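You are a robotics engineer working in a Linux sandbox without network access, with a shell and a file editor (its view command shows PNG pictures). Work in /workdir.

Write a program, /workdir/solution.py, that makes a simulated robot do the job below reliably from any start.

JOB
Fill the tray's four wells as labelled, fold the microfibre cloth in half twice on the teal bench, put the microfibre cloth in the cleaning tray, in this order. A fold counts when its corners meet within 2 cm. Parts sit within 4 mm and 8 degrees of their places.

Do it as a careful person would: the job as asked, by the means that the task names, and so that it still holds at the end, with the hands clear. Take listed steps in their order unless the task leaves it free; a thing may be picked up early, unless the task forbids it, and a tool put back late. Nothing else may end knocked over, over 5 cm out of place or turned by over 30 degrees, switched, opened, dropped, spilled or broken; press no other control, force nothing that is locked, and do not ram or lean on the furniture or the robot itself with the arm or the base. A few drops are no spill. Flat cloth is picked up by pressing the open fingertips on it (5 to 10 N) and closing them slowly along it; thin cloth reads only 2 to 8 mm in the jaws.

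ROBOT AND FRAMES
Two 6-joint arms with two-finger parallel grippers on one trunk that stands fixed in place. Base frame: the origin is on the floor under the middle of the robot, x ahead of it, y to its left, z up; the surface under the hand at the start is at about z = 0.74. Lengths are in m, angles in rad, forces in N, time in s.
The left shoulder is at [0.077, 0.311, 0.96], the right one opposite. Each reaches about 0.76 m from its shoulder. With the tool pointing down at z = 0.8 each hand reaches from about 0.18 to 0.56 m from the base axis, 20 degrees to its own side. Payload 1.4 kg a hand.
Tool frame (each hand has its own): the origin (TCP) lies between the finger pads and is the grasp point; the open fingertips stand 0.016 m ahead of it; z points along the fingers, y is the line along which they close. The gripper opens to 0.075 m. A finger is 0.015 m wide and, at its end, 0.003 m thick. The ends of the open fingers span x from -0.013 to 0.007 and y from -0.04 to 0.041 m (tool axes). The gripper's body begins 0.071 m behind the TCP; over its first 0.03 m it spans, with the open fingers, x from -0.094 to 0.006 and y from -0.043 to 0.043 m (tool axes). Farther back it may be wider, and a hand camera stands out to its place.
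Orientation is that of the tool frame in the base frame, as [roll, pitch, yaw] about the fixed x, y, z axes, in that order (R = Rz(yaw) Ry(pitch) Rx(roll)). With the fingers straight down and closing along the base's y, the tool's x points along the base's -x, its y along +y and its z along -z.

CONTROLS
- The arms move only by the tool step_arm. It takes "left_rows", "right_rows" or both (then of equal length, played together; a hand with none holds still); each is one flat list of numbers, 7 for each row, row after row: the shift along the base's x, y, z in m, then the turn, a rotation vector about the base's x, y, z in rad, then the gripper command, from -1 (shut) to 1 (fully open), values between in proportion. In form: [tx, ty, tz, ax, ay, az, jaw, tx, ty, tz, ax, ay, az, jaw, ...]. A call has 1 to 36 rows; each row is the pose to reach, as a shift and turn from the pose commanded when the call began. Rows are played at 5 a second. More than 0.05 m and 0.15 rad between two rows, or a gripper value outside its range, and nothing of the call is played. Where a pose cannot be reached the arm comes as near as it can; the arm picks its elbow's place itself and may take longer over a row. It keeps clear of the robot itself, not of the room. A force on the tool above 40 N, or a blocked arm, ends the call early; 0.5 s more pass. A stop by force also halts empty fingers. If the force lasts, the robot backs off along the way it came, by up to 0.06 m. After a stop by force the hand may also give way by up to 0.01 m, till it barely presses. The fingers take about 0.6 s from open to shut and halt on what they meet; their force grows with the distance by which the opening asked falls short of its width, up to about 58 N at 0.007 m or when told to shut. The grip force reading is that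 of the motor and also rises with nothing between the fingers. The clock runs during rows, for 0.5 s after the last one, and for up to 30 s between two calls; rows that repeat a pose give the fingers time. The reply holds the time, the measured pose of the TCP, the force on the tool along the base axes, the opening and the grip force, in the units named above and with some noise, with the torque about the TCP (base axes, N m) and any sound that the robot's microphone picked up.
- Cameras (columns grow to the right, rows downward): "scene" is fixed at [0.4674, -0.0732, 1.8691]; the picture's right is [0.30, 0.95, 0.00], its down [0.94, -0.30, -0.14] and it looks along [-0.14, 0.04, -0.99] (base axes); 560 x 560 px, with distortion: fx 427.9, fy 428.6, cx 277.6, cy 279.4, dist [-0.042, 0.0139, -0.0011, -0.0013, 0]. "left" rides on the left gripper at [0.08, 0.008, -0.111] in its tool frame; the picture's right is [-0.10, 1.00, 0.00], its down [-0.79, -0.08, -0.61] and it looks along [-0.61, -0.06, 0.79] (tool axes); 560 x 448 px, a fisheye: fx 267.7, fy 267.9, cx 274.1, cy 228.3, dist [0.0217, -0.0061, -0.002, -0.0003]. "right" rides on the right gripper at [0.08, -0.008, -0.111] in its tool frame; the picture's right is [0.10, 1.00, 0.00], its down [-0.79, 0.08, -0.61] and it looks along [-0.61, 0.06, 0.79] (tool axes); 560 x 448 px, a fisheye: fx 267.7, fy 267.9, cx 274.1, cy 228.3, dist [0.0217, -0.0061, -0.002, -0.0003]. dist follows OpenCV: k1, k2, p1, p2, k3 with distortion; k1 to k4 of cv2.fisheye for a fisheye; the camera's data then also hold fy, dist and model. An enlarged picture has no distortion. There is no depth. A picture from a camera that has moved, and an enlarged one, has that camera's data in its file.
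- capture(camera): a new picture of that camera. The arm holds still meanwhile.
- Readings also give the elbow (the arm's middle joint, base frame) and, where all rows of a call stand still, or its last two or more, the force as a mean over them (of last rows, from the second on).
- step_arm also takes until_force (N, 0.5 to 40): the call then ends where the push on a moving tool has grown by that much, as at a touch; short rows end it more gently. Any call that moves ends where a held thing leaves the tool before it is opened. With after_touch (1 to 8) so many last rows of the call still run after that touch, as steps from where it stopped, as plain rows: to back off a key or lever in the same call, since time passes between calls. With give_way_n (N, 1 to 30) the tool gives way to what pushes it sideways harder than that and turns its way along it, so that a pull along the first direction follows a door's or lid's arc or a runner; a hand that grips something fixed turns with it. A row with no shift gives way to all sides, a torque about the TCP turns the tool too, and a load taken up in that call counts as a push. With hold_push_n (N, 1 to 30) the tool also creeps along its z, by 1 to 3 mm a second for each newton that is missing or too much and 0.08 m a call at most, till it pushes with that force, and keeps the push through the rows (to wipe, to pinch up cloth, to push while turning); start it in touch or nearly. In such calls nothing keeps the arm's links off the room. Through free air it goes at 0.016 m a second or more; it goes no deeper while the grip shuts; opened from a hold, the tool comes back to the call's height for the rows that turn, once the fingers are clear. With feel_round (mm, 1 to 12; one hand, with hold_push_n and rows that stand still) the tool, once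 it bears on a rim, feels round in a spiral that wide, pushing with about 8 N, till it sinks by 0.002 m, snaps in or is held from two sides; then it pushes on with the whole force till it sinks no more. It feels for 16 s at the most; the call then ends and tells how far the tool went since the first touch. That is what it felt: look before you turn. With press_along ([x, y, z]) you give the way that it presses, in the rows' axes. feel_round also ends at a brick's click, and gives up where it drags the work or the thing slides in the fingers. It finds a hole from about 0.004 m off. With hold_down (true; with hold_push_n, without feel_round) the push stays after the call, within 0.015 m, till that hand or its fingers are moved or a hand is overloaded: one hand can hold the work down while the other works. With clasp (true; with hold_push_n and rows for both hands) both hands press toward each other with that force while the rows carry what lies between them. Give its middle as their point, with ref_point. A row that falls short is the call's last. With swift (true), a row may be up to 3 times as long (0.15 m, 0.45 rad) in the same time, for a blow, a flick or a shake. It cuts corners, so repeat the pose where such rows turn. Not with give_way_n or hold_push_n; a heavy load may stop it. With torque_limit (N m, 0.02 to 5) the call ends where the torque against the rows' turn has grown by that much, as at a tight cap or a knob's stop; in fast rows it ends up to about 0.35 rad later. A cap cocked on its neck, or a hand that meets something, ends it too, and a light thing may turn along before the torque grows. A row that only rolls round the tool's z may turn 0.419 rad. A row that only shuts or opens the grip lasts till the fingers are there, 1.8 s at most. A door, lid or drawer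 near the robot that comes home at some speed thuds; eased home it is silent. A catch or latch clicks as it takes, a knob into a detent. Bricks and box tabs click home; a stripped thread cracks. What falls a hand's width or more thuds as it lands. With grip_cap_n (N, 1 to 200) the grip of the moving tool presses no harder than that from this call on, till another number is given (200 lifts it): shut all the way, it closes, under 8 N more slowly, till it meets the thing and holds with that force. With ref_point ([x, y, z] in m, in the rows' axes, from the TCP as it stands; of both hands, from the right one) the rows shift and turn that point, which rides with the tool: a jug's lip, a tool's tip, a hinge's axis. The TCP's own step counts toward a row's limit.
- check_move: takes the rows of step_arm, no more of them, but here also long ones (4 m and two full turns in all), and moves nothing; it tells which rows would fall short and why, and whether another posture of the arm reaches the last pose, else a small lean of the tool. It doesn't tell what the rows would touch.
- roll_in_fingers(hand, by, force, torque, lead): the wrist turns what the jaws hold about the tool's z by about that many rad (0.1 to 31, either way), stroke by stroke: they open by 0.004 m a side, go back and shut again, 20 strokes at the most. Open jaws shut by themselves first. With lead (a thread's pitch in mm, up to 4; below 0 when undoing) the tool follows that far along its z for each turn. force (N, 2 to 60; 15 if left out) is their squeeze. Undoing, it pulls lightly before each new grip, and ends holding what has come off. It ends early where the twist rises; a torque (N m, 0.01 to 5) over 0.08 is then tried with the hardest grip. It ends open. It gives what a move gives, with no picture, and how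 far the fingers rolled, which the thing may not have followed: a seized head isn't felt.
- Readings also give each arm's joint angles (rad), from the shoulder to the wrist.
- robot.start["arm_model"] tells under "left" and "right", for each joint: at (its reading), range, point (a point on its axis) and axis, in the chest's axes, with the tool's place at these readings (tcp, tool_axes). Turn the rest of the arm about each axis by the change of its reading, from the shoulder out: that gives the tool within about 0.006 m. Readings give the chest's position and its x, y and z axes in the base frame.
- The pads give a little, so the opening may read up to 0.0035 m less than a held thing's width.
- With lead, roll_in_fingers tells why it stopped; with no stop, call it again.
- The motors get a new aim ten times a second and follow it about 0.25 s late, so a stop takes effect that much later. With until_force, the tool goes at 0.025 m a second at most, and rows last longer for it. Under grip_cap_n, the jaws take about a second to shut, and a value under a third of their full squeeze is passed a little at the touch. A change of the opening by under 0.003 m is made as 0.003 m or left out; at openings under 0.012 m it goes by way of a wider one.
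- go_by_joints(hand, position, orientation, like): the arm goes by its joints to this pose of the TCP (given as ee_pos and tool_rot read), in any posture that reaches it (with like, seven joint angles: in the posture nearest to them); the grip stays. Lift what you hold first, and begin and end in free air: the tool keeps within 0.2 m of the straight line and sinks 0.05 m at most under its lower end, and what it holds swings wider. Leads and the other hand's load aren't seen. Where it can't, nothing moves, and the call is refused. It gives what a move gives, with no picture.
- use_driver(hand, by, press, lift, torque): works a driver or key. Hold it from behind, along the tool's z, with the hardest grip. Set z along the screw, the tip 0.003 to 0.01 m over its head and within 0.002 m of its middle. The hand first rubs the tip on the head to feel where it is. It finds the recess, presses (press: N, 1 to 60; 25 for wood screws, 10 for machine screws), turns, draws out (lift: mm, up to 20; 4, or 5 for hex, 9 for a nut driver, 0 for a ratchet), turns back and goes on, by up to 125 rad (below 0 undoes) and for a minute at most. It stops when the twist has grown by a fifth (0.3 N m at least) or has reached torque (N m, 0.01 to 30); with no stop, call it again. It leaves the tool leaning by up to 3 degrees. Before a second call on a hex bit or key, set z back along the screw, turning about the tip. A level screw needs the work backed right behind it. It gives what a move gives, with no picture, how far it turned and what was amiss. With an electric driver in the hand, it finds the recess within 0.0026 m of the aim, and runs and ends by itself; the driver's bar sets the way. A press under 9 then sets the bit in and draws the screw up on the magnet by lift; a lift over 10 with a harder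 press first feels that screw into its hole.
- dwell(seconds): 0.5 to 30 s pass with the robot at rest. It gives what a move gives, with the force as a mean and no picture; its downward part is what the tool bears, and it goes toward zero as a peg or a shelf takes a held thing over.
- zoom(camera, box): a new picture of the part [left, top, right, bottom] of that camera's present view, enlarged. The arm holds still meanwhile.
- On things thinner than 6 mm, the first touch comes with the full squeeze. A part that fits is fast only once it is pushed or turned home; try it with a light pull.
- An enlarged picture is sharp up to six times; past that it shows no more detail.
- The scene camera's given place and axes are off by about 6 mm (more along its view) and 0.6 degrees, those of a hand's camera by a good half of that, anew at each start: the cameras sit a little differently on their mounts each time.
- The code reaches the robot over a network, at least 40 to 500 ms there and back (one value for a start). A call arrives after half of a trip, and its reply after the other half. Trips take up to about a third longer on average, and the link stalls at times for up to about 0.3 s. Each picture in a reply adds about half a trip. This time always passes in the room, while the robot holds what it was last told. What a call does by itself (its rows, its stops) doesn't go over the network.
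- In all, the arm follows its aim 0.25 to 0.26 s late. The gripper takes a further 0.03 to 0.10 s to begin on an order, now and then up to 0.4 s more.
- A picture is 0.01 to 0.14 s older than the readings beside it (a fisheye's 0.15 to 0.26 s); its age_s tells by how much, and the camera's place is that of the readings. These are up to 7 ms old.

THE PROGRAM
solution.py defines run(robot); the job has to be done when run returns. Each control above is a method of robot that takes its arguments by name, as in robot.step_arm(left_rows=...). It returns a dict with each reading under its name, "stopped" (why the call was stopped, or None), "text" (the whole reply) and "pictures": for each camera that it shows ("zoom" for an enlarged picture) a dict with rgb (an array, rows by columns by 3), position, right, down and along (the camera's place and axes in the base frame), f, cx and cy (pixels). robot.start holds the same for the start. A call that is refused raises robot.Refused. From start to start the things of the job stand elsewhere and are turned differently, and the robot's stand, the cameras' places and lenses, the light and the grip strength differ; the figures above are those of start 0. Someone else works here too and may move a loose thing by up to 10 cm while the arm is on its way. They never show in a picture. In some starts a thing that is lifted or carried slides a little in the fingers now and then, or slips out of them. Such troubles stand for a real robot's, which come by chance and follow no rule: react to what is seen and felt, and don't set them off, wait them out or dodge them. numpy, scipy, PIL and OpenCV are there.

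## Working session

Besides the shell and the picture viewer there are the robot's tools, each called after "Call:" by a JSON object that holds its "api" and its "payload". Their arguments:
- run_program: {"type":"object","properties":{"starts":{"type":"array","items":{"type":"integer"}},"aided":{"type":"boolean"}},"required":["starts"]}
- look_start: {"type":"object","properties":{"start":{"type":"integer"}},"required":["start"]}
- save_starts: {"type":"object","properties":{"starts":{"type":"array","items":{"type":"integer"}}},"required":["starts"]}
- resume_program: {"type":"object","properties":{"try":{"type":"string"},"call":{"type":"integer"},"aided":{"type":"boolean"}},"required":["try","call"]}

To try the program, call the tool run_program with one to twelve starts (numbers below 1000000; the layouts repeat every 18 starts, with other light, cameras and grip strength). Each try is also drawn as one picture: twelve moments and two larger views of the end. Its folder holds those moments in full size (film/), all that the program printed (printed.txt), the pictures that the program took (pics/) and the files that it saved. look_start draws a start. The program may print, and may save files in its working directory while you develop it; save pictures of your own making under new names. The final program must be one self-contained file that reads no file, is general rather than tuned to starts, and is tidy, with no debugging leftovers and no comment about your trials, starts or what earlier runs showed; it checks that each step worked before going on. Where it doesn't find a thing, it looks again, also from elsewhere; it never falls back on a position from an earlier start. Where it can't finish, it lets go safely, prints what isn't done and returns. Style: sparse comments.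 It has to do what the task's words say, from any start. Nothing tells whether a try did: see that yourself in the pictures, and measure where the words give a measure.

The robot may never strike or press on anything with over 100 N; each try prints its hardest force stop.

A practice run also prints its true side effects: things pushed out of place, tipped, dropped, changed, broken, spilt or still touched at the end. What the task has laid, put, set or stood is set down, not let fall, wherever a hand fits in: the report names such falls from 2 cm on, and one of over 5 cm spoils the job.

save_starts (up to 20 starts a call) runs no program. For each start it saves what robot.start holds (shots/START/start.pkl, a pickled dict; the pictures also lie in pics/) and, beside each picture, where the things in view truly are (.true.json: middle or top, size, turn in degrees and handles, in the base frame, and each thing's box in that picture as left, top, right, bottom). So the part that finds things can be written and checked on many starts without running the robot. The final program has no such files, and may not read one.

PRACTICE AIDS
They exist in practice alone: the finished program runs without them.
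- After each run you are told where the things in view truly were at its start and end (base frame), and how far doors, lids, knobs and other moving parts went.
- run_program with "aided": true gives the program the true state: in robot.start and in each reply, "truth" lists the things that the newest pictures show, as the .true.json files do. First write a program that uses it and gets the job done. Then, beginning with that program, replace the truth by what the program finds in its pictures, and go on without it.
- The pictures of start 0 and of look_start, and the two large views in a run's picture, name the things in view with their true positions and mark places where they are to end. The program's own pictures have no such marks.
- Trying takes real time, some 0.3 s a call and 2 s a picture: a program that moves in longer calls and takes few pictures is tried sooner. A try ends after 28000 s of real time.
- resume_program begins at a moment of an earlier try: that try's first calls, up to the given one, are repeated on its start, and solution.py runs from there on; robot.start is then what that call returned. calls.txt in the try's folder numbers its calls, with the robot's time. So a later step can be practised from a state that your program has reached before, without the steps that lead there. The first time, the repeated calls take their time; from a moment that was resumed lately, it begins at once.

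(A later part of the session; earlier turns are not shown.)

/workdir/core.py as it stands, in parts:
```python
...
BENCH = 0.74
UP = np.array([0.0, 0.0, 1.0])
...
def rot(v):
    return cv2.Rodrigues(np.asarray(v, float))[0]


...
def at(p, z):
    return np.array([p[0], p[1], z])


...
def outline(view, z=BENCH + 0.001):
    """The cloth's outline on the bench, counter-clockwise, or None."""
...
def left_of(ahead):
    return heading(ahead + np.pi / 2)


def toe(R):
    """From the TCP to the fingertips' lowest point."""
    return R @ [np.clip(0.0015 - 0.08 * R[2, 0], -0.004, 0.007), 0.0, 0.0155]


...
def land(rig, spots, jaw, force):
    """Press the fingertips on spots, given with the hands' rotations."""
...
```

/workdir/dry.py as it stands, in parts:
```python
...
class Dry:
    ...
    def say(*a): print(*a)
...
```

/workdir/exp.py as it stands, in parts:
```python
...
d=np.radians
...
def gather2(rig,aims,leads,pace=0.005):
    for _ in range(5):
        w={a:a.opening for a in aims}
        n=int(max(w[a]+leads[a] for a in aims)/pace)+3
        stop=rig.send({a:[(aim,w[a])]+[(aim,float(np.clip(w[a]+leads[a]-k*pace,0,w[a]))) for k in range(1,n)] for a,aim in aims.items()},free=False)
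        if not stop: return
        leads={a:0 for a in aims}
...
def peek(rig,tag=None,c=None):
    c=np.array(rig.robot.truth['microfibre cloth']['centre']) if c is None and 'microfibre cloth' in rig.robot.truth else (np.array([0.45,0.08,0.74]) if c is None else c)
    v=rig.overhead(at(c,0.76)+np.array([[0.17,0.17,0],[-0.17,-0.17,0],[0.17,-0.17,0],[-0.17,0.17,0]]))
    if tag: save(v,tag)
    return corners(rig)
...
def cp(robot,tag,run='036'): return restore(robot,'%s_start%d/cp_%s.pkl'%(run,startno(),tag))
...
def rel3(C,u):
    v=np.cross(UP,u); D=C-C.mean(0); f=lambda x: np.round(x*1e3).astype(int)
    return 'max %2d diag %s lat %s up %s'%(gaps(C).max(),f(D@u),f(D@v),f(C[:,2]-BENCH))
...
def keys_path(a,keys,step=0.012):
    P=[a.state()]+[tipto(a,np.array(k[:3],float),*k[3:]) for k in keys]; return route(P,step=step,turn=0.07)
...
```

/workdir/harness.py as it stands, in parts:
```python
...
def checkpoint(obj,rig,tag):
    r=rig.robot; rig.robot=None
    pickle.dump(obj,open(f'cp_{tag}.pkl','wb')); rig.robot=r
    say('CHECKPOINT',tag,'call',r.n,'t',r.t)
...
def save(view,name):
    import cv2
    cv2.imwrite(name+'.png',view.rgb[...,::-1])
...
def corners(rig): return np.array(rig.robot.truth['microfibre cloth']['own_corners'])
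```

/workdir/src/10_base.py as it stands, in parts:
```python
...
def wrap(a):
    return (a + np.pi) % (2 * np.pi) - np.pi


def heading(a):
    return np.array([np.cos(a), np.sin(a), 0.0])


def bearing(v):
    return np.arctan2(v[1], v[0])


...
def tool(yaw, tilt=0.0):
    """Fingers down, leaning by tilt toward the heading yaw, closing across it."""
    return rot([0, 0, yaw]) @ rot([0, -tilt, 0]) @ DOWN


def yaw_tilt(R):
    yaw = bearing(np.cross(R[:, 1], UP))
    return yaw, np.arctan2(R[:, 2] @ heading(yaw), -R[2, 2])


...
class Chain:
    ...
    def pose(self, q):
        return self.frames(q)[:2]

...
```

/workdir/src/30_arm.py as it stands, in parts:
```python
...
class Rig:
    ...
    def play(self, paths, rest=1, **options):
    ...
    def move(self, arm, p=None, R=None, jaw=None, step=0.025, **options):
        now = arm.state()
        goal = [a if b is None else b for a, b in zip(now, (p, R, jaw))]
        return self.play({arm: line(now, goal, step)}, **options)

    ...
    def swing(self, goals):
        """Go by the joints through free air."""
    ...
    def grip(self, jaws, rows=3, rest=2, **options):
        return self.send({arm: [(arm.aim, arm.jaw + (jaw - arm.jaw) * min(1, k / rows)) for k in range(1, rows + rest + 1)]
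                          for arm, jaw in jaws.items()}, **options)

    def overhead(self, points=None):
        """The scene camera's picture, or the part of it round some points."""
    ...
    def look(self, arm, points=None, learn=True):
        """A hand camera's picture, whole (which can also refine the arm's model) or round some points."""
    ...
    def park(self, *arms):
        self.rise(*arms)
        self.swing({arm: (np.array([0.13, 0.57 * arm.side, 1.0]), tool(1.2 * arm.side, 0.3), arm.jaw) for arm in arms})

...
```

```bash
cd /workdir && cat src/60_sheet.py src/70_fold.py harness.py sum.sh
```

```text
# ---------------------------------------------------------------- seeing the cloth

def yellow(rgb):
    r, g, b = channels(rgb)
    return (b < 0.7 * g) & (g > 0.66 * r) & (g < 1.04 * r) & (r > 35)


def cloth_mask(view):
    mask = ndimage.binary_opening(yellow(view.rgb))
    labels, count = ndimage.label(mask)
    if not count:
        return mask
    return ndimage.binary_fill_holes(labels == np.bincount(labels.ravel())[1:].argmax() + 1)


def outline(view, z=BENCH + 0.001):
    """The cloth's outline on the bench, counter-clockwise, or None."""
    mask = cloth_mask(view)
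    if mask.sum() < 200:
        return None
    fine = cv2.resize(cv2.GaussianBlur(mask.astype(np.float32), (0, 0), 0.6), None, fx=2, fy=2) > 0.4
    contour = max(cv2.findContours(fine.astype(np.uint8), cv2.RETR_EXTERNAL, cv2.CHAIN_APPROX_NONE)[0], key=len)
    points = view.ground(contour[:, 0] / 2 - 0.25, z)
    return points if cv2.contourArea(points[:, :2].astype(np.float32), True) > 0 else points[::-1]


def sharp_corner(points, outward):
    """The outline's corner that sticks out farthest in a direction."""
    i = np.argmax(points @ outward)
    ring = np.roll(points, -i, 0)
    lines = []
    for side in (ring[:len(ring) // 2], ring[:len(ring) // 2:-1]):
        reach = np.maximum.accumulate(norm(side - ring[0]))
        near = side[(reach > 0.003) & (reach < 0.016), :2]
        if len(near) < 5:
            return ring[0]
        lines.append((near.mean(0), np.linalg.svd(near - near.mean(0), full_matrices=False)[2][0]))
    (a, u), (b, v) = lines
    M = np.array([u, -v]).T
    if abs(np.linalg.det(M)) < 0.5:
        return ring[0]
    corner = at(a + u * np.linalg.solve(M, b - a)[0], ring[0, 2])
    return corner if norm(corner - ring[0]) < 0.005 else ring[0]


def quad(points, ahead=0.0):
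    """Corners near left, near right, far right and far left, as seen along the heading ahead."""
    turn = np.radians(cv2.minAreaRect(points[:, :2].astype(np.float32) * 1000)[2])
    turn = ahead + wrap(4 * (turn - ahead)) / 4
    return np.array([sharp_corner(points, heading(turn + k * np.pi / 4)) for k in (3, 5, 7, 1)])


# ---------------------------------------------------------------- handling the cloth

LAYER = 0.0013


def left_of(ahead):
    return heading(ahead + np.pi / 2)


def toe(R):
    """From the TCP to the fingertips' lowest point."""
    return R @ [np.clip(0.0015 - 0.08 * R[2, 0], -0.004, 0.007), 0.0, 0.0155]


def bear_down(rig, poses, force, rest=2):
    """Bring hands down onto poses and push there; returns the aims that do so."""
    aims = {}
    for arm, (p, R) in poses.items():
        steps = arm.aims(line(arm.state(), (p, R, arm.jaw), 0.006))
        (last, jaw), push = steps[-1], arm.strain(-force * UP)
        aims[arm] = steps + [(last + push * min(1, k / 3), jaw) for k in range(1, 4 + rest)]
    rig.send(aims, free=False)
    return {arm: steps[-1][0] for arm, steps in aims.items()}


def land(rig, spots, jaw, force):
    """Press the fingertips on spots, given with the hands' rotations."""
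    poses = {arm: (spot - toe(R), R) for arm, (spot, R) in spots.items()}
    rig.play({arm: route([arm.state(), (p + 0.03 * UP, R, jaw)]) + line((p + 0.03 * UP, R, jaw), (p + 0.007 * UP, R, jaw), 0.008)
              for arm, (p, R) in poses.items()})
    rig.settle({arm: (p + 0.006 * UP, R) for arm, (p, R) in poses.items()}, 0.0015, 2)
    return bear_down(rig, poses, force)


def gather(rig, aims, rows=10):
    """Close the fingers slowly while they push; a stop drops the push, so it is put back."""
    for _ in range(4):
        stop = rig.send({arm: [(aim, arm.opening)] + [(aim, arm.opening * max(0, 1 - k / rows)) for k in range(1, rows + 4)]
                         for arm, aim in aims.items()}, free=False)
        if not stop:
            return
        rows = 4


class Grip:
    """Hands on one edge of the cloth, moved as one."""

    def __init__(self, rig, arms, ahead):
        self.rig = rig
        poses = {arm: arm.pose() for arm in arms}
        middle = np.mean([p + toe(R) for p, R in poses.values()], axis=0)
        back = rot(-ahead * UP)
        self.seats = {arm: (back @ (p - middle), back @ R) for arm, (p, R) in poses.items()}
        self.station = np.r_[middle, ahead, 0.0]

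    def poses(self, station):
        """A station is the fingertips' middle, the cloth's heading and the fingers' lean along it."""
        turn = rot(station[3] * UP) @ rot([0, -station[4], 0])
        return {arm: (station[:3] + turn @ p, turn @ R) for arm, (p, R) in self.seats.items()}

    def reaches(self, station):
        return all(arm.joints(p + 0.006 * unit(p - arm.shoulder), R) is not None
                   for arm, (p, R) in self.poses(station).items())

    def carry(self, stations, step=0.02, rest=1):
        """Go through stations, leaning more where the reach needs it."""
        rows = [self.station]
        for goal in stations:
            change = goal - rows[-1]
            count = int(max(norm(change[:3]) / step, np.abs(change[3:]).max() / 0.07)) + 1
            rows += list(rows[-1] + change * np.arange(1, count + 1)[:, None] / count)
        rows = np.array(rows[1:])
        for row in rows:
            while not self.reaches(row) and row[4] < 1.1:
                row[4] += 0.05
        apart = np.abs(np.arange(len(rows))[:, None] - np.arange(len(rows)))
        rows[:, 4] = (rows[:, 4] - 0.07 * apart).max(1)
        stop = self.rig.play({arm: [(*self.poses(row)[arm], arm.jaw) for row in rows] for arm in self.seats}, rest)
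        self.station = rows[-1]
        return stop
import pickle, numpy as np, time, traceback, os, glob
np.set_printoptions(precision=4,suppress=True,linewidth=200)
def say(*a):
    with open('dev.txt','a') as f: print(*a,file=f)
class Spy:
    def __init__(s,r): s.r=r; s.start=r.start; s.Refused=r.Refused; s.n=0; s.truth={}; s.t=0; s.keep(r.start)
    def keep(s,x):
        for t in x.get('truth',[]) or []: s.truth[t['name']]=t
        s.t=x.get('t',s.t)
    def __getattr__(s,name):
        if name.startswith('__'): raise AttributeError(name)
        f=getattr(s.r,name)
        def g(**k):
            x=f(**k); s.n+=1; s.keep(x); s.last=x
            extra=[l for l in x['text'].split('\n') if not l.startswith(('t:','left_','right_','chest','left joints','right joints','taken','every row')) and 'times;' not in l]
            if extra: say(f'   [{s.n} {name} t={s.t}]',extra)
            return x
        return g
def checkpoint(obj,rig,tag):
    r=rig.robot; rig.robot=None
    pickle.dump(obj,open(f'cp_{tag}.pkl','wb')); rig.robot=r
    say('CHECKPOINT',tag,'call',r.n,'t',r.t)
def restore(robot,path):
    obj=pickle.load(open('/workdir/runs/'+path,'rb')); rig=getattr(obj,'rig',obj); rig.robot=Spy(robot)
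    return obj
def save(view,name):
    import cv2
    cv2.imwrite(name+'.png',view.rgb[...,::-1])
def st(arm,tag=''):
    from core import yaw_tilt
    p,R=arm.pose()
    say(f'{tag} {arm.name[0]} p',p,'yt',np.round(np.degrees(yaw_tilt(R)),1),'roll %.1f'%np.degrees(R[2,1]),'F',arm.force,'open %.1f g %.1f'%(arm.opening*1e3,arm.grip),'lag',np.round((arm.aim-arm.q)*1e3))
def corners(rig): return np.array(rig.robot.truth['microfibre cloth']['own_corners'])
#!/bin/bash
for r in $(ls -d /workdir/runs/* | tail -$1); do echo "== $(basename $r)"; grep -E "${2:-FOLD1|slip|^hang|^laid|^END|step_arm|OutOfReach:|Trouble:|Error}" $r/dev.txt | cut -c1-${W:-150}; done
```

```bash
cd /workdir && grep -n "^def " exp.py && sed -n '1,135p' exp.py
```

```text
4:def zoom_tips(rig,a,tag,r=0.05):
6:def low(R): return TIP*-R[2,2]+0.005*abs(R[2,0])
7:def pinch(rig,goals,w,force=7,rows=10,top=0.742,tag='p'):
21:def gaps(C): return np.round(norm(C[:,None]-C[None])*1e3).astype(int)[np.triu_indices(4,1)]
22:def report(rig,tag,pts=None):
27:def drag(rig,goals,w,force=7,top=0.743,step=0.008):
41:def sweep(rig,a,edge,inward,yaw,w=0.04,gap=0.006,force=6,thick=0.003,share=1.0,tilt=0.0,rows=10,tag='s',extra=0.0):
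57:def low(R): return max(0.0155*-R[2,2]-x*R[2,0] for x in (-0.004,0.007))
58:def scoop(rig,goals,w=0.042,gap=0.005,force=6,thick=0.0013,share=0.0,rows=8,tag='s',stages=1,extra=0.0,pics=True):
84:def sheet(rig,c=None,ahead=0):
88:def press(rig,a,p,R,force=5,w=0.0,top=0.743,hold=5):
92:def variant():
94:def side_view(rig,a,c,tag):
98:def guarded(f):
103:def pinch2(rig,goals,w,force=7,rows=10,top=0.7413,tag='p',pics=True):
120:def mism(C,ey): return np.round([(C[0]-C[1])@ey*1e3,(C[3]-C[2])@ey*1e3,(C[0]-C[1])@np.cross(ey,UP)*1e3,(C[3]-C[2])@np.cross(ey,UP)*1e3])
121:def lay(rig,pair,end,ahead,hang,roll=0.9,run=0.17,tag=None,last=0.012):
130:def let_go(rig,pair,w=0.016):
136:def frame(C):
138:def natural(a,p,tilts=(0.1,0.2,0.3,0.45,0.6,0.75)):
142:def predrag(rig,C,goal,yaw=0.0,force=5):
161:def halves(rig,tag,ex):
166:def fold1(rig,C,w,force,inset=0.04,xf=0.37,tag='f',roll=0.8):
180:def fold2(rig,C,w,force,share,yend,tag='s'):
193:def pair_pinch(rig,spots,ahead,tilts,w,force,rows,tag):
204:def turn_lay(rig,pair,centre,th,tag,roll=0.8,hang=0.13):
210:def foldA(rig,C,inset,rows,centre,th):
216:def foldB(rig,th,centre,th2,insets=(0.018,0.022),tilts=(8,44),w=0.074):
221:def gather2(rig,aims,leads,pace=0.005):
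228:def pair_pinch(rig,spots,ahead,tilts,w,forces,leads,tag):
241:def turn_lay(rig,pair,centre,th,tag,roll=0.75,hang=0.148,drag=0.025):
249:def foldA(rig,C,inset,leads,centre,th):
255:def foldB(rig,th,centre,th2,forces,leads,insets=(0.018,0.022),tilts=(8,44),w=0.074):
261:def hp(a,m,ahead,roll,tilt,flip=1):
264:def go(rig,a,keys,step=0.015,flip=1,rest=1):
275:def watch(rig,a,target,tag,frm,z=0.87,pitch=1.1,dist=0.2):
279:def centre_pinch(rig,th,inset=0.02,tilt=44,w=0.074):
287:def rel(C,th): return np.round((C-C[0])@rot(th*UP)*1e3)[1:].tolist()
288:def startno(): return int(os.getcwd().split('start')[-1].split('_')[0])
289:def peek(rig,tag=None,c=None):
294:def rel2(C,th):
297:def pinchB(rig,th,forces=(9,9),leads=(0,0),insets=(0.018,0.022),tilts=(8,44),w=0.074):
303:def path_lay(pair,end,th,keys,step=0.012):
307:def turn_lay(rig,pair,centre,th,tag,roll=0.8,hang=0.13):
312:def first(robot):
316:def two_handed(rig,insets,tilts=(8,44)):
321:def one_handed(rig,share,tilt=25):
335:def hp(a,m,ahead,roll,tilt,flip=1):
338:def diamond(rig,inset=0.02,w=0.074,tilt=44,air=0,lays=1):
356:def cp(robot,tag,run='036'): return restore(robot,'%s_start%d/cp_%s.pkl'%(run,startno(),tag))
357:def stripframe(rig,th=d(46)):
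360:def slip(rig,ey,C0=None):
364:def staged(rig,forces,insets=(0.022,0.022),tilts=(5,46),stages=(60,45,30,15,0),w=0.074):
378:def runno():
380:def one(rig,share=0.4,w=0.074,force=10,tilt=24,pace=0.005,shift=0.0,lane=0.33,yend=-0.02,th0=d(46)):
391:def eye(rig,a,tag,down=0.03,r=0.05):
393:def first(robot,offset=0.0,site=(0.46,0.11),th=d(46)):
401:def margin_fold(rig,insets=(0.002,0.022),tilts=(8,44),forces=(8,9),w=(0.074,0.074),leads=(0,0),th=d(46)):
415:def edge_scoop(rig,a,e,u,depth=0.03,gap=0.012,force=6,tilt=20,thick=0.0055,flip=1,pace=0.004):
429:def transfer(rig,depth=0.03,height=0.06,basin=np.array([0.313,-0.215,0.744])):
438:def side_edge(rig,i,j):
442:def transfer(rig,side,depth=0.03,height=0.06,basin=np.array([0.313,-0.215,0.744])):
454:def rel3(C,u):
457:def straddle(rig,a,K,u,D=0.02,w=0.074,force=5,tilt=0,tag='k',flip=0):
464:def square_test(rig,a,tilt):
469:def tipto(a,p,yaw,tilt,roll=0):
471:def keys_path(a,keys,step=0.012):
473:def hang_test(rig,a):
479:def corner_pinch(rig,a,K,inward,D=0.018,w=0.06,force=5,tag='k'):
484:def pairs(C,th):
486:def zfold(rig,K_end=(0.33,0.08),th=d(46),D=0.018):
496:def zlay(pair,K_end):
import sys; sys.path.insert(0,'/workdir')
from core import *
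from harness import *
def zoom_tips(rig,a,tag,r=0.05):
    P,R=a.pose(); save(rig.look(a,P+np.array([[r,r,0.016],[-r,-r,0.016]])@R.T),tag)
def low(R): return TIP*-R[2,2]+0.005*abs(R[2,0])
def pinch(rig,goals,w,force=7,rows=10,top=0.742,tag='p'):
    rig.play({a:line(a.state(),(at(p,0.79),R,w)) for a,(p,R) in goals.items()})
    rig.settle({a:(at(p,0.79),R) for a,(p,R) in goals.items()},0.002,2)
    rig.play({a:line(a.state(),(at(p,top+low(R)-0.001),R,w),0.012) for a,(p,R) in goals.items()},free=False)
    for a in goals: st(a,'down')
    lead={a:a.aim+a.strain(-force*UP) for a in goals}
    s=rig.send({a:[(a.aim+(lead[a]-a.aim)*k/4,w) for k in (1,2,3,4,4)] for a in goals},free=False)
    for a in goals: st(a,'press'); zoom_tips(rig,a,tag+'_0'+a.name[0])
    for _ in range(3):
        s=rig.send({a:[(lead[a],a.jaw)]*2+[(lead[a],a.jaw*(1-k/rows)) for k in range(1,rows+1)]+[(lead[a],0)]*2 for a in goals},free=False)
        for a in goals: st(a,'pinch')
        if not s: break
        rows=5
    for a in goals: zoom_tips(rig,a,tag+'_1'+a.name[0])
def gaps(C): return np.round(norm(C[:,None]-C[None])*1e3).astype(int)[np.triu_indices(4,1)]
def report(rig,tag,pts=None):
    v=rig.overhead(); C=corners(rig); c=C.mean(0); t=rig.robot.truth['microfibre cloth']
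    c=np.array(t['centre']); v=rig.overhead(c+np.array([[0.17,0.17,0],[-0.17,-0.17,0],[0.17,-0.17,0],[-0.17,0.17,0]])); save(v,tag)
    say(tag,np.round(C*1e3).astype(int).tolist(),"top",t["top_z"])
    return C
def drag(rig,goals,w,force=7,top=0.743,step=0.008):
    rig.play({a:line(a.state(),(at(p,0.79),R,w)) for a,(p,q,R) in goals.items()})
    rig.settle({a:(at(p,0.79),R) for a,(p,q,R) in goals.items()},0.002,2)
    rig.play({a:line(a.state(),(at(p,top+low(R)-0.001),R,w),0.012) for a,(p,q,R) in goals.items()},free=False)
    lead={a:a.strain(-force*UP) for a in goals}
    s=rig.send({a:[(a.aim+lead[a]*k/4,w) for k in (1,2,3,4,4)] for a in goals},free=False)
    for a in goals: st(a,'press')
    aims={}
    for a,(p,q,R) in goals.items():
        P=a.pose()[0]; path=a.aims(line((P,R,w),(at(q,P[2]),R,w),step))
        aims[a]=[(x+lead[a]*1.3,j) for x,j in path+path[-1:]*2]
    rig.send(aims,free=False)
    for a in goals: st(a,'dragged')
    rig.play({a:line(a.state(),(at(a.pose()[0],0.81),a.pose()[1],w),0.012) for a in goals})
def sweep(rig,a,edge,inward,yaw,w=0.04,gap=0.006,force=6,thick=0.003,share=1.0,tilt=0.0,rows=10,tag='s',extra=0.0):
    R=tool(yaw,tilt); across=R[:,1]*np.sign(R[:,1]@inward)
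    R=rot(np.cross(across,UP)*((thick+extra)/w))@R
    p=edge+across*(w/2-gap)
    rig.move(a,at(p,0.79),R,w); rig.settle({a:(at(p,0.79),R)},0.0015,2)
    rig.play({a:line(a.state(),(at(p,BENCH+thick/2+low(R)-0.0015),R,w),0.012)},free=False); st(a,'down')
    lead=a.strain(-force*UP)
    rig.send({a:[(a.aim+lead*k/4,w) for k in (1,2,3,4,4)]},free=False); st(a,'press'); zoom_tips(rig,a,tag+'0')
    P=a.pose()[0]; q0=a.joints(P,R,a.q); base=a.aim.copy()
    for part in ((1,rows//2+1),(rows//2+1,rows+1)):
        aims=[]
        for k in range(*part):
            s=k/rows; dq=a.joints(P+across*share*s*w/2,R,a.q)-q0
            aims.append((base+dq,w*(1-s)))
        rig.send({a:aims+aims[-1:]*2},free=False); st(a,'close'); zoom_tips(rig,a,tag+str(part[0]))
    rig.send({a:[(a.aim,0)]*3},free=False); st(a,'shut')
def low(R): return max(0.0155*-R[2,2]-x*R[2,0] for x in (-0.004,0.007))
def scoop(rig,goals,w=0.042,gap=0.005,force=6,thick=0.0013,share=0.0,rows=8,tag='s',stages=1,extra=0.0,pics=True):
    plan={}
    for a,(edge,inward,R) in goals.items():
        across=R[:,1]*np.sign(R[:,1]@inward)
        R=rot(np.cross(across,UP)*((thick+extra)/w))@R
        plan[a]=(edge+across*(w/2-gap)-at(R[:,2],0)*TIP,R,across)
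    rig.play({a:line(a.state(),(at(p,0.775),R,w)) for a,(p,R,_) in plan.items()})
    rig.settle({a:(at(p,0.775),R) for a,(p,R,_) in plan.items()},0.0015,2)
    rig.play({a:line(a.state(),(at(p,BENCH+thick/2+low(R)),R,w),0.012) for a,(p,R,_) in plan.items()},free=False)
    for a in plan: say('   off',np.round((a.pose()[0]-plan[a][0])[:2]*1e3,1))
    rig.send({a:[(a.aim+a.strain(-force*UP)*k/3,w) for k in (1,2,3,3)] for a in plan},free=False)
    base={}
    for a,(p,R,across) in plan.items():
        st(a,'press'); P=a.pose()[0]
        if pics: zoom_tips(rig,a,tag+a.name[0]+'0',0.04)
        base[a]=(a.aim.copy(),a.joints(P+across*share*w/2,R,a.q)-a.joints(P,R,a.q))
    for n,part in enumerate(np.array_split(np.arange(1,rows+1),stages)):
        ks=list(part)+[part[-1]]*3
        s=rig.send({a:[(b+dq*k/rows,w*(1-k/rows)) for k in ks] for a,(b,dq) in base.items()},free=False)
        for _ in range(3):
            if not s: break
            k=part[-1]
            s=rig.send({a:[(b+dq*(1-a.opening/w),a.opening)]*2+[(b+dq*k/rows,w*(1-k/rows))]*4 for a,(b,dq) in base.items()},free=False)
        for a in plan:
            st(a,'close')
            if pics: zoom_tips(rig,a,tag+a.name[0]+str(n+1),0.04)
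def sheet(rig,c=None,ahead=0):
    if c is None: c=outline(rig.overhead()).mean(0)
    v=rig.overhead(c+np.array([[0.2,0.2,0],[-0.2,-0.2,0],[0.2,-0.2,0],[-0.2,0.2,0]]))
    return quad(outline(v),ahead)
def press(rig,a,p,R,force=5,w=0.0,top=0.743,hold=5):
    rig.move(a,at(p,0.79),R,w); rig.play({a:line(a.state(),(at(p,top+low(R)),R,w),0.012)},free=False)
    rig.send({a:[(a.aim+a.strain(-force*UP)*min(1,k/3),w) for k in range(1,3+hold)]},free=False); st(a,'press')
    rig.move(a,at(p,0.80),R,w)
def variant():
    return int(os.getcwd().split('start')[-1])//18
def side_view(rig,a,c,tag):
    p=np.array([c[0]-0.02,c[1]+a.side*0.24,0.86]); R=tool(-a.side*np.pi/2,0.85)
    try: rig.swing({a:(p,R,OPEN)}); save(rig.look(a),tag)
    except Trouble as e: say(e)
def guarded(f):
    def run(robot):
        try: f(robot)
        except Exception: say(traceback.format_exc()[-700:])
    return run
def pinch2(rig,goals,w,force=7,rows=10,top=0.7413,tag='p',pics=True):
    plan={a:(p-at(R[:,2],0)*TIP,R) for a,(p,R) in goals.items()}
    z=lambda R,h: top+low(R)+h
    rig.play({a:line(a.state(),(at(p,z(R,0.025)),R,w)) for a,(p,R) in plan.items()})
    rig.play({a:line(a.state(),(at(p,z(R,0.006)),R,w),0.008) for a,(p,R) in plan.items()})
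    rig.settle({a:(at(p,z(R,0.005)),R) for a,(p,R) in plan.items()},0.0012,3)
    rig.send({a:[(a.aim+(a.joints(at(a.pose()[0],z(R,0)),a.pose()[1],a.q)-a.q+a.strain(-force*UP))*k/4,w) for k in (1,2,3,4,4)] for a,(p,R) in plan.items()},free=False)
    for a,(p,R) in plan.items():
        say('   off',a.name,np.round((a.pose()[0]-p)@R[:,1]*1e3,1)); st(a,'press')
    base={a:a.aim.copy() for a in plan}
    s=rig.send({a:[(base[a],w*(1-k/rows)) for k in list(range(1,rows+1))+[rows]*3] for a in plan},free=False)
    for _ in range(3):
        if not s: break
        s=rig.send({a:[(base[a],a.opening)]*2+[(base[a],a.opening/2)]+[(base[a],0)]*4 for a in plan},free=False)
    for a in plan:
        st(a,'shut')
        if pics: zoom_tips(rig,a,tag+a.name[0],0.04)
def mism(C,ey): return np.round([(C[0]-C[1])@ey*1e3,(C[3]-C[2])@ey*1e3,(C[0]-C[1])@np.cross(ey,UP)*1e3,(C[3]-C[2])@np.cross(ey,UP)*1e3])
def lay(rig,pair,end,ahead,hang,roll=0.9,run=0.17,tag=None,last=0.012):
    u=heading(ahead)
    S=lambda s,h,r: np.r_[at(end,BENCH+h)+s*u,ahead,r]
    pair.carry([S(run,hang+0.02,0)])
    if tag: report(rig,tag+'0'); save(rig.look(list(pair.seats)[0]),tag+'h0')
    pair.carry([S(run-0.02,hang-0.005,0.1),S(run-0.08,hang-0.045,0.4)],0.012)
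    if tag: report(rig,tag+'1'); save(rig.look(list(pair.seats)[0]),tag+'h1')
    pair.carry([S(0.02,0.04,roll),S(0,last,roll)],0.012)
    if tag: report(rig,tag+'2'); save(rig.look(list(pair.seats)[0]),tag+'h2')
def let_go(rig,pair,w=0.016):
    arms=list(pair.seats)
    rig.play({a:line(a.state(),(a.pose()[0]+w/2*abs(a.pose()[1][2,1])*UP,a.pose()[1],w),rows=4) for a in arms},rest=2)
    back=-heading(pair.station[3])
    rig.play({a:route([a.state(),(a.pose()[0]-0.03*a.pose()[1][:,2]+0.02*back,a.pose()[1],w),(a.pose()[0]-0.03*a.pose()[1][:,2]+0.03*back+0.08*UP,a.pose()[1],w)],step=0.012) for a in arms})
d=np.radians
```

```bash
cd /workdir && sed -n '/^def straddle/,$p' exp.py
```

```text
def straddle(rig,a,K,u,D=0.02,w=0.074,force=5,tilt=0,tag='k',flip=0):
    R=tool(bearing(u)+flip*np.pi,d(tilt)); spot=at(K-D*u,BENCH)
    rig.swing({a:(at(spot,0.83),R,w)})
    aims=land(rig,{a:(spot,R)},w,force); Z=lambda t: save(rig.look(a,at(spot,0.75)+np.array([0.05*R[:,1],-0.05*R[:,1]]),learn=False),tag+t)
    Z('0'); rig.send({a:[(aims[a],j) for j in np.linspace(w,0.03,9)]+[(aims[a],0.03)]},free=False); Z('1')
    gather2(rig,aims,{a:0}); rig.grip({a:0},1,2,free=False); st(a,'shut'); Z('2'); say('pinched',rel3(peek(rig),u))
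    return Z
def square_test(rig,a,tilt):
    C=peek(rig,'b'); K=C.mean(0); u=unit(at(K-np.array(rig.robot.truth['microfibre cloth']['centre']),0)); say('before',rel3(C,u))
    Z=straddle(rig,a,K,u,tilt=tilt); checkpoint((rig),rig,'g3')
    P,R=a.pose(); rig.move(a,P+0.04*UP-0.0*u,step=0.01); say('lifted',rel3(peek(rig),u)); Z('3')
    rig.move(a,P+0.003*UP,step=0.01); rig.grip({a:0.03},4,1); rig.move(a,P+0.07*UP-0.03*u); rig.park(a); say('END',rel3(peek(rig,'e'),u))
def tipto(a,p,yaw,tilt,roll=0):
    R=tool(yaw,tilt)@rot([roll,0,0]); return p-R@[0.002,0,0.013],R,a.jaw
def keys_path(a,keys,step=0.012):
    P=[a.state()]+[tipto(a,np.array(k[:3],float),*k[3:]) for k in keys]; return route(P,step=step,turn=0.07)
def hang_test(rig,a):
    p,R=a.pose(); yaw=yaw_tilt(R)[0]; u=heading(yaw); O=np.array([0.29,0.03,BENCH]); S=lambda s,h,t: (*(O+s*u+h*UP),yaw,d(t))
    rig.play({a:keys_path(a,[(*(p-0.04*u+0.08*UP),yaw,d(15)),S(0.05,0.245,25)])}); say('hang',rel3(peek(rig,'u'),u))
    watch(rig,rig.right,O+0.05*u,'w',d(-90),z=0.85,pitch=1.5,dist=0.2); rig.park(rig.right)
    rig.play({a:keys_path(a,[S(-0.02,0.215,25),S(0.04,0.18,25),S(0.205,0.006,25)])}); say('laid',rel3(peek(rig,'l'),u))
    rig.grip({a:0.03},4,1); P=a.pose()[0]; rig.move(a,P+0.07*UP); rig.park(a); say('END',rel3(peek(rig,'e'),u))
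def corner_pinch(rig,a,K,inward,D=0.018,w=0.06,force=5,tag='k'):
    R=tool(bearing(inward)); spot=at(K+D*inward,BENCH)
    aims=land(rig,{a:(spot,R)},w,force); Z=lambda t: save(rig.look(a,at(spot,0.75)+np.array([0.045*R[:,1],-0.045*R[:,1]]),learn=False),tag+t)
    say('   off',np.round((a.pose()[0]+toe(a.pose()[1])-spot)@rot(bearing(inward)*UP)*1e3,1))
    Z('0'); gather2(rig,aims,{a:0}); rig.grip({a:0},1,2,free=False); st(a,'shut'); Z('1')
def pairs(C,th):
    T=rot(th*UP); f=lambda x: np.round(x@T*1e3).astype(int); return 'held B-T %s free B-T %s'%(f(C[0]-C[3]),f(C[1]-C[2]))
def zfold(rig,K_end=(0.33,0.08),th=d(46),D=0.018):
    L,Rr=rig.arms; C=sheet(rig,ahead=th); ey=unit(at(C[3]-C[2],0)); ex=np.cross(ey,UP); u=-ey; ah=bearing(u)
    say('strip',pairs(corners(rig),ah)); inward=unit(u-ex); K=C[3]; M=C[0]
    rig.swing({L:(at(K+D*inward,0.82),tool(bearing(inward)),0.06)})
    corner_pinch(rig,L,K,inward,D); say('pinched',pairs(peek(rig),ah))
    rig.move(L,L.pose()[0]+0.006*UP)
    G={Rr:(at(K+((M-K)@ex+0.014)*ex+0.016*u,BENCH+LAYER),tool(bearing(ex),d(42)))}
    rig.swing({Rr:(at(G[Rr][0],0.83)-0.03*ex,G[Rr][1],0.04)})
    aims=land(rig,G,0.04,7); gather2(rig,aims,{Rr:0}); rig.grip({Rr:0},1,2,free=False); st(Rr,'shut'); eye(rig,Rr,'m',0.0); peek(rig,'g')
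    pair=Grip(rig,[L,Rr],ah); checkpoint(pair,rig,'g2'); zlay(pair,K_end)
def zlay(pair,K_end):
    rig=pair.rig; L,Rr=rig.arms; m=pair.station
    o=np.array([K_end[0]+0.012,K_end[1]-0.068,BENCH]); S=lambda s,h,r=0: np.r_[o+[s,0,h],0,r]
    pair.carry([m+[0.03,-0.03,0.1,0,0],np.r_[(m[:2]+o[:2])/2+[0.03,0],BENCH+0.26,m[3]/2,0],S(-0.02,0.325)],0.018,rest=4); C=peek(rig,'u'); say('hang',pairs(C,0),np.round((C[1:3]-o)*1e3).astype(int).tolist())
    pair.carry([S(0.05,0.275),S(0.175,0.155)],0.012); C=peek(rig,'v'); say('half',pairs(C,0),np.round((C[1:3]-o)*1e3).astype(int).tolist())
    o=o+at(C[1:3].mean(0)-np.r_[K_end,0],0)
    pair.carry([S(0.12,0.125),S(0.04,0.045)],0.012); C=peek(rig); save(rig.look(L,learn=False),'h'); say('near',pairs(C,0),np.round((C[1:3]-o)*1e3).astype(int).tolist())
    shift=at(C[1:3].mean(0)-C[[0,3]].mean(0),0); goal=np.r_[at(pair.station[:3]+shift,BENCH+0.006),0,0]
    pair.carry([goal+[0.01,0,0.012,0,0],goal],0.008); say('laid',rel3(peek(rig,'l'),heading(d(135))))
    rig.grip({L:0.035,Rr:0.03},4,1); rig.play({a:line(a.state(),(a.pose()[0]+0.06*UP,a.pose()[1],a.jaw),0.012) for a in rig.arms}); rig.park(*rig.arms)
    say('END',rel3(peek(rig,'e'),heading(d(135)))); checkpoint(rig,rig,'f2')
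```

```bash
cd /workdir && sed -n '136,160p;221,240p;287,320p;356,400p;454,457p' exp.py; cat dry.py; cat mont.py
```

```text
def frame(C):
    ey=unit(C[0]-C[1]+C[3]-C[2]); ey=unit(at(ey,0)); return C.mean(0),np.cross(ey,UP),ey
def natural(a,p,tilts=(0.1,0.2,0.3,0.45,0.6,0.75)):
    for t in tilts:
        R=tool(bearing(p-a.shoulder),t)
        if a.joints(p+0.07*UP+0.02*unit(at(p-a.shoulder,0)),R) is not None: return R
def predrag(rig,C,goal,yaw=0.0,force=5):
    c,ex,ey=frame(C); L,Rr=rig.arms
    turn=wrap(yaw-bearing(ex))
    T=lambda p,s: at(c+(at(goal,c[2])-c)*s+rot(turn*s*UP)@(p-c),p[2])
    depth=0.03
    while min(T(C[k]+depth*ex,s)[0] for k in (0,1) for s in (0,1))<0.29: depth+=0.01
    spots={L:at(C[0]+depth*ex-0.03*ey,BENCH+LAYER),Rr:at(C[1]+depth*ex+0.03*ey,BENCH+LAYER)}
    G={a:(p,tool(0,0.12)) for a,p in spots.items()}
    rig.swing({a:(at(g[0],0.86),g[1],0.0) for a,g in G.items()})
    land(rig,G,0.0,force)
    n=int(max(norm(T(p,1)-p) for p in spots.values())/0.008)+2
    aims={}
    for a,p in spots.items():
        P,R=a.pose(); push=a.strain(-force*UP)
        path=a.aims([(P+T(p,s)-p,R,0.0) for s in np.arange(1,n+1)/n])
        aims[a]=[(q+push,j) for q,j in path+path[-1:]*2]
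    rig.send(aims,free=False)
    for a in spots: st(a,'dragged')
    rig.rise(*rig.arms,height=0.86)
def gather2(rig,aims,leads,pace=0.005):
    for _ in range(5):
        w={a:a.opening for a in aims}
        n=int(max(w[a]+leads[a] for a in aims)/pace)+3
        stop=rig.send({a:[(aim,w[a])]+[(aim,float(np.clip(w[a]+leads[a]-k*pace,0,w[a]))) for k in range(1,n)] for a,aim in aims.items()},free=False)
        if not stop: return
        leads={a:0 for a in aims}
def pair_pinch(rig,spots,ahead,tilts,w,forces,leads,tag):
    G={a:(p,tool(ahead-a.side*np.pi/2,t)) for a,p,t in zip(rig.arms,spots,tilts)}
    apart={a:(at(g[0],0.84)+0.03*a.side*left_of(ahead),g[1],w) for a,g in G.items()}
    rig.swing(apart)
    aims=land(rig,G,w,min(forces))
    aims={a:aims[a]+a.strain(-(f-min(forces))*UP) for a,f in zip(rig.arms,forces)}
    if forces[0]!=forces[1]: rig.send({a:[(q,w)]*3 for a,q in aims.items()},free=False)
    for a in G: st(a,'press'); say('   off',np.round((a.pose()[0]+toe(a.pose()[1])-G[a][0])@rot(ahead*UP)*1e3,1))
    report(rig,tag+'p')
    gather2(rig,aims,dict(zip(rig.arms,leads))); rig.grip({a:0 for a in G},1,2,free=False)
    for a in G: st(a,'shut'); save(rig.look(a,learn=False),tag+'g'+a.name[0])
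    report(rig,tag+'g')
    return Grip(rig,list(G),ahead)
def rel(C,th): return np.round((C-C[0])@rot(th*UP)*1e3)[1:].tolist()
def startno(): return int(os.getcwd().split('start')[-1].split('_')[0])
def peek(rig,tag=None,c=None):
    c=np.array(rig.robot.truth['microfibre cloth']['centre']) if c is None and 'microfibre cloth' in rig.robot.truth else (np.array([0.45,0.08,0.74]) if c is None else c)
    v=rig.overhead(at(c,0.76)+np.array([[0.17,0.17,0],[-0.17,-0.17,0],[0.17,-0.17,0],[-0.17,0.17,0]]))
    if tag: save(v,tag)
    return corners(rig)
def rel2(C,th):
    D=np.round((C-C.mean(0))@rot(th*UP)*1e3).astype(int)
    return 'max %2d along %s across %s up %s'%(gaps(C).max(),D[:,0],D[:,1],np.round((C[:,2]-BENCH)*1e3).astype(int))
def pinchB(rig,th,forces=(9,9),leads=(0,0),insets=(0.018,0.022),tilts=(8,44),w=0.074):
    C=sheet(rig,ahead=th); ey=unit(at(C[3]-C[2],0)); ex=np.cross(ey,UP)
    far=(C[2]+C[3])/2; width=(far-(C[0]+C[1])/2)@ex; say('width',width)
    pair=pair_pinch(rig,[at(far-insets[0]*ex,BENCH+2*LAYER),at(far-(width-insets[1])*ex,BENCH+2*LAYER)],bearing(ex)-np.pi/2,d(tilts),w,forces,leads,'s')
    C=corners(rig); say('slip',np.round([(C[0]-C[3])@ey*1e3,(C[2]-C[1])@ey*1e3]))
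    return pair
def path_lay(pair,end,th,keys,step=0.012):
    u=heading(th); S=lambda s,h,r: np.r_[at(end,BENCH+h)+s*u,th,r]
    pair.carry([S(keys[0][0],0.155,0.1)])
    pair.carry([S(*k) for k in keys],step)
def turn_lay(rig,pair,centre,th,tag,roll=0.8,hang=0.13):
    m=pair.station; u=heading(th)
    pair.carry([np.r_[m[:3]+0.15*UP,m[3],0]],0.015)
    path_lay(pair,centre-0.058*u,th,[(0.16,0.135,0.1),(0.1,0.1,0.35),(0,0.012,0.8)])
    let_go(rig,pair,0.03); rig.park(*pair.seats); return peek(rig,tag+'e')
def first(robot):
    rig=Rig(Spy(robot)); rig.calibrate(); rig.park(*rig.arms)
    C=sheet(rig); foldA(rig,C,0.022,(0,0.015),np.array([0.47,0.09,0]),d(46)); checkpoint(rig,rig,'f1')
    return rig
def two_handed(rig,insets,tilts=(8,44)):
    pair=pinchB(rig,d(46),insets=insets,tilts=tilts); checkpoint(pair,rig,'g2')
    m=pair.station; pair.carry([np.r_[m[:3]+0.15*UP,m[3],0]],0.015); say('hang',rel2(peek(rig,'u'),m[3]))
    path_lay(pair,np.array([0.355,0.09,0]),0,[(0.195,0.135,0.1),(0.15,0.112,0.28),(0,0.012,0.8)]); say('laid',rel2(peek(rig,'l'),0))
    let_go(rig,pair,0.036); rig.park(*rig.arms); say('END',rel2(peek(rig,'e'),0)); checkpoint(rig,rig,'f2')
def cp(robot,tag,run='036'): return restore(robot,'%s_start%d/cp_%s.pkl'%(run,startno(),tag))
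def stripframe(rig,th=d(46)):
    C=sheet(rig,ahead=th); ey=unit(at(C[3]-C[2],0)); ex=np.cross(ey,UP)
    far=(C[2]+C[3])/2; return far,ex,ey,(far-(C[0]+C[1])/2)@ex
def slip(rig,ey,C0=None):
    C=peek(rig); s='slip %s'%np.round([(C[0]-C[3])@ey*1e3,(C[2]-C[1])@ey*1e3])
    if C0 is not None: s+=' moved B,T left %s right %s'%(np.round([(C0[0]-C[0])@ey*1e3,(C0[3]-C[3])@ey*1e3]),np.round([(C[1]-C0[1])@ey*1e3,(C[2]-C0[2])@ey*1e3]))
    say(s); return C
def staged(rig,forces,insets=(0.022,0.022),tilts=(5,46),stages=(60,45,30,15,0),w=0.074):
    L,Rr=rig.arms; far,ex,ey,width=stripframe(rig); ahead=bearing(ex)-np.pi/2
    spots=[at(far-insets[0]*ex,BENCH+2*LAYER),at(far-(width-insets[1])*ex,BENCH+2*LAYER)]
    G={a:(p,tool(ahead-a.side*np.pi/2,d(t))) for a,p,t in zip(rig.arms,spots,tilts)}
    rig.swing({a:(at(g[0],0.83)+0.02*(a.side<0)*-ex,g[1],w) for a,g in G.items()})
    aims=land(rig,G,w,min(forces)); aims={a:aims[a]+a.strain(-(f-min(forces))*UP) for a,f in zip(rig.arms,forces)}
    rig.send({a:[(q,w)]*3 for a,q in aims.items()},free=False); C0=slip(rig,ey)
    for a in G: st(a,'press')
    for n,o in enumerate(stages):
        for _ in range(3):
            s=rig.send({a:[(q,j) for j in np.linspace(a.opening,o/1e3,4)]+[(q,o/1e3)]*2 for a,q in aims.items()},free=False)
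            if not s: break
        slip(rig,ey,C0); save(rig.look(L,at(far,0.745)+np.array([0.045*ey,-0.045*ey]),learn=False),'z%d'%n)
    return Grip(rig,list(G),ahead)
def runno():
    b=os.path.basename(os.getcwd()); return int(b[:3]) if b[:3].isdigit() else int(os.environ.get('RUN',0))
def one(rig,share=0.4,w=0.074,force=10,tilt=24,pace=0.005,shift=0.0,lane=0.33,yend=-0.02,th0=d(46)):
    Rr=rig.right; far,ex,ey,width=stripframe(rig,th0); say('PARAM share',share,'w',w,'F',force,'pace',pace,'shift',shift,'width %.0f'%(width*1e3))
    G={Rr:(at(far-share*width*ex+shift*ey,BENCH+2*LAYER),tool(bearing(ex),d(tilt)))}
    rig.swing({a:(at(g[0],0.83),g[1],w) for a,g in G.items()})
    aims=land(rig,G,w,force); C0=slip(rig,ey); gather2(rig,aims,{Rr:0},pace); rig.grip({Rr:0},1,2,free=False); st(Rr,'shut'); slip(rig,ey,C0); peek(rig,'sg')
    pair=Grip(rig,[Rr],bearing(ex)+np.pi/2); checkpoint(pair,rig,'g2'); m=pair.station
    pair.carry([np.r_[m[:3]+0.175*UP-0.02*ex,m[3],0]],0.015); say('hang',rel2(peek(rig,'u'),m[3]))
    t2=d(90)
    pair.carry([np.r_[lane,yend+0.24,BENCH+0.175,t2,0.2]])
    pair.carry([np.r_[lane,yend+0.18,BENCH+0.12,t2,0.3],np.r_[lane,yend,BENCH+0.012,t2,0.8]],0.012); say('laid',rel2(peek(rig,'l'),t2))
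    let_go(rig,pair,0.036); rig.park(Rr); say('END',rel2(peek(rig,'e'),t2)); checkpoint(rig,rig,'f2')
def eye(rig,a,tag,down=0.03,r=0.05):
    P,R=a.pose(); save(rig.look(a,P-down*UP+np.array([r*R[:,1],-r*R[:,1]])+0.02*R[:,0],learn=False),tag)
def first(robot,offset=0.0,site=(0.46,0.11),th=d(46)):
    rig=Rig(Spy(robot)); rig.calibrate(); rig.park(*rig.arms)
    C=sheet(rig); c,ex,ey=frame(C); inset=0.022
    pair=pair_pinch(rig,[at((C[0]+C[3])/2-inset*ey+offset/2*ex,BENCH+LAYER),at((C[1]+C[2])/2+inset*ey+offset/2*ex,BENCH+LAYER)],bearing(ex),d([8,8]),0.074,(8,8),(0,0.015),'f')
    checkpoint(pair,rig,'g1')
    C=turn_lay(rig,pair,np.r_[site,0],th,'f'); T=rot(th*UP)
    say('FOLD1 near-far L',np.round((C[0]-C[3])@T*1e3),'R',np.round((C[1]-C[2])@T*1e3)); checkpoint(rig,rig,'f1')
    return rig
def rel3(C,u):
    v=np.cross(UP,u); D=C-C.mean(0); f=lambda x: np.round(x*1e3).astype(int)
    return 'max %2d diag %s lat %s up %s'%(gaps(C).max(),f(D@u),f(D@v),f(C[:,2]-BENCH))
def straddle(rig,a,K,u,D=0.02,w=0.074,force=5,tilt=0,tag='k',flip=0):
import sys,os,pickle,glob,json,numpy as np,importlib
sys.path.insert(0,'/workdir')
import core
from core import *
from PIL import Image
def load_pic(f):
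    j=json.load(open(f[:-4]+'.json')); j['rgb']=np.array(Image.open(f).convert('RGB')); return j
class Dry:
    class Refused(Exception): pass
    def __init__(s,rig,run,call):
        s.rig=rig; s.start={}; s.t=0; s.q={a.name:a.q.copy() for a in rig.arms}; s.c={a.name:a.aim.copy() for a in rig.arms}; s.j={a.name:a.jaw for a in rig.arms}
        s.pic=None; s.run=run
    def reply(s):
        r=dict(t=s.t,text='t: 0',stopped=None,pictures={},truth=s.truth)
        for a in s.rig.arms:
            p,R=a.chain.pose(s.q[a.name]); n=a.name
            r[n+'_ee_pos']=p; r[n+'_tool_rot']=Rotation.from_matrix(R).as_euler('xyz'); r[n+'_joint angles']=np.insert(s.q[n],2,0)
            r[n+'_opening']=max(s.j[n],0.004); r[n+'_grasp_force']=0; r[n+'_ft_force']=[0,0,0]
        return r
    def step_arm(s,**k):
        for a in s.rig.arms:
            rows=k.get(a.name+'_rows')
            if rows is None: continue
            p0,R0=a.chain.pose(s.c[a.name])
            for row in np.reshape(rows,(-1,7)):
                q,miss=a.chain.solve(p0+row[:3],rot(row[3:6])@R0,s.c[a.name]); s.c[a.name]=q; s.j[a.name]=(row[6]+1)/2*OPEN
                s.q[a.name]=np.clip(s.q[a.name],q-a.droop-FRICTION,q-a.droop+FRICTION)
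                P,Q=a.model(s.q[a.name],a.terms())[:2]
                if (P+toe(Q))[2]<BENCH: s.q[a.name]=a.joints(P+UP*(BENCH-(P+toe(Q))[2]),Q,s.q[a.name]) if a.joints(P+UP*(BENCH-(P+toe(Q))[2]),Q,s.q[a.name]) is not None else s.q[a.name]
        s.t+=len(rows if rows is not None else k.get('left_rows'))/35+0.5
        return s.reply()
    def capture(s,camera):
        r=s.reply(); r['pictures']={camera:s.pic}; return r
    def zoom(s,camera,box):
        r=s.reply(); r['pictures']={'zoom':s.pic}; return r
if __name__=='__main__':
    run,tag=sys.argv[1:3]
    os.makedirs('/workdir/tmp/dry_'+run.split('_')[1],exist_ok=True); os.chdir('/workdir/tmp/dry_'+run.split('_')[1])
    import harness,exp,solution
    def say(*a): print(*a)
    def restore(robot,path):
        obj=pickle.load(open('/workdir/runs/%s/cp_%s.pkl'%(run,tag),'rb')); rig=getattr(obj,'rig',obj)
        dry=Dry(rig,run,0); dry.pic=load_pic(sorted(glob.glob('/workdir/runs/%s/pics/*zoom*.png'%run))[int(sys.argv[3])])
        dry.truth=[dict(name='microfibre cloth',centre=[0.45,0.1,0.74],own_corners=np.tile([0.33,0.08,0.741],(4,1)),top_z=0)]
        rig.robot=harness.Spy(dry); rig.robot.keep(dry.reply()); return obj
    for m in (harness,exp,solution): m.say=say; m.restore=restore; m.checkpoint=lambda *a:None
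    solution.run(None)
import sys
from PIL import Image, ImageDraw
def mont(files,out,cols=2,scale=1.0):
    ims=[Image.open(f).convert('RGB') for f in files]
    ims=[i.resize((int(i.width*scale),int(i.height*scale)),Image.LANCZOS) for i in ims]
    w=max(i.width for i in ims);h=max(i.height for i in ims)
    M=Image.new('RGB',(w*cols,h*((len(ims)+cols-1)//cols)))
    d=ImageDraw.Draw(M)
    for k,i in enumerate(ims):
        M.paste(i,(w*(k%cols),h*(k//cols))); d.text((w*(k%cols)+3,h*(k//cols)+3),files[k].split('/')[-1],fill=(255,0,0))
    M.save(out)
if __name__=='__main__':
    mont(sys.argv[4:],sys.argv[1],int(sys.argv[2]),float(sys.argv[3]))
```

```bash
cd /workdir && cat > exp2.py <<'EOF'
from exp import *
def packet(rig,toward,c=None,tag=None):
    if c is None: c=outline(rig.overhead()).mean(0)
    v=rig.overhead(c+np.array([[0.13,0.13,0],[-0.13,-0.13,0],[0.13,-0.13,0],[-0.13,0.13,0]]))
    if tag: save(v,tag)
    P=outline(v,BENCH+0.004)
    turn=np.radians(cv2.minAreaRect(P[:,:2].astype(np.float32)*1000)[2])+np.pi/4
    turn=toward+wrap(4*(turn-toward))/4; u=heading(turn); w=left_of(turn)
    far=(P@u).max(); band=P[P@u>far-0.022]; lat=((band@w).min()+(band@w).max())/2
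    return at(far*u+lat*w,BENCH),u,np.ptp(band@w)
def take(rig,a,K,u,D,w=0.074,force=5,tilt=0,tag='k'):
    R=tool(bearing(u),d(tilt)); spot=at(K-D*u,BENCH)
    rig.swing({a:(at(spot,0.83),R,w)})
    aims=land(rig,{a:(spot,R)},w,force); Z=lambda t: save(rig.look(a,at(spot,0.75)+np.array([0.05*R[:,1],-0.05*R[:,1]]),learn=False),tag+t)
    C=corners(rig); tp=a.pose()[0]+toe(a.pose()[1]); say('  depth',np.round((C-tp)@u*1e3),'lat',np.round((C-tp)@np.cross(UP,u)*1e3)); Z('0')
    gather2(rig,aims,{a:0}); rig.grip({a:0},1,2,free=False); Z('1'); say('pinched',rel3(peek(rig),u),'open %.1f'%(a.opening*1e3))
def relay(rig,a,K,yaw,tilt=25,floor=BENCH,tag='r',keys=((-0.225,0.215),(-0.165,0.18),(0,0.006))):
    p,R=a.pose(); y0=yaw_tilt(R)[0]; u0=heading(y0); u=heading(yaw); K=at(K,floor)
    S=lambda s,h,t=tilt: (*(K+s*u+h*UP),yaw,d(t))
    rig.play({a:keys_path(a,[(*(p-0.04*u0+0.08*UP),y0,d(15)),(*at(p-0.12*u0,BENCH+0.245),y0,d(25)),S(keys[0][0],0.255)],0.02)},rest=3); say('hang',rel3(peek(rig,tag+'u'),u))
    rig.play({a:keys_path(a,[S(*k) for k in keys])}); say('laid',rel3(peek(rig,tag+'l'),u))
    rig.grip({a:0.04},5,1); P=a.pose()[0]; rig.move(a,P+0.07*UP); rig.park(a); C=peek(rig,tag+'e'); say('END',rel3(C,u),'K off',np.round((C.mean(0)-K)@rot(yaw*UP)*1e3)[:2])
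def square(rig,D,K2=(0.36,-0.02)):
    K,u,wd=packet(rig,d(45),tag='b'); say('D',D,'before',rel3(corners(rig),u),'width %.0f'%(wd*1e3))
    take(rig,rig.left,K,u,D); relay(rig,rig.left,K2,d(-45)); checkpoint(rig,rig,'s1')
EOF
cat > solution.py <<'EOF'
import sys; sys.path.insert(0,'/workdir')
from exp2 import *
@guarded
def run(robot):
    square(cp(robot,'f2'),0.02)
EOF
sed -i 's/import harness,exp,solution/import harness,exp,exp2,solution/; s/for m in (harness,exp,solution)/for m in (harness,exp,exp2,solution)/' dry.py
ls runs/036_start154/pics | grep zoom | tail -3; python dry.py 036_start154 f2 -1
```

```text
094_zoom.png
101_zoom.json
101_zoom.png
D 0.02 before max  0 diag [0 0 0 0] lat [0 0 0 0] up [1 1 1 1] width 58
  depth [-135. -135. -135. -135.] lat [51. 51. 51. 51.]
pinched max  0 diag [0 0 0 0] lat [0 0 0 0] up [1 1 1 1] open 4.0
hang max  0 diag [0 0 0 0] lat [0 0 0 0] up [1 1 1 1]
laid max  0 diag [0 0 0 0] lat [0 0 0 0] up [1 1 1 1]
END max  0 diag [0 0 0 0] lat [0 0 0 0] up [1 1 1 1] K off [-92.  49.]
```

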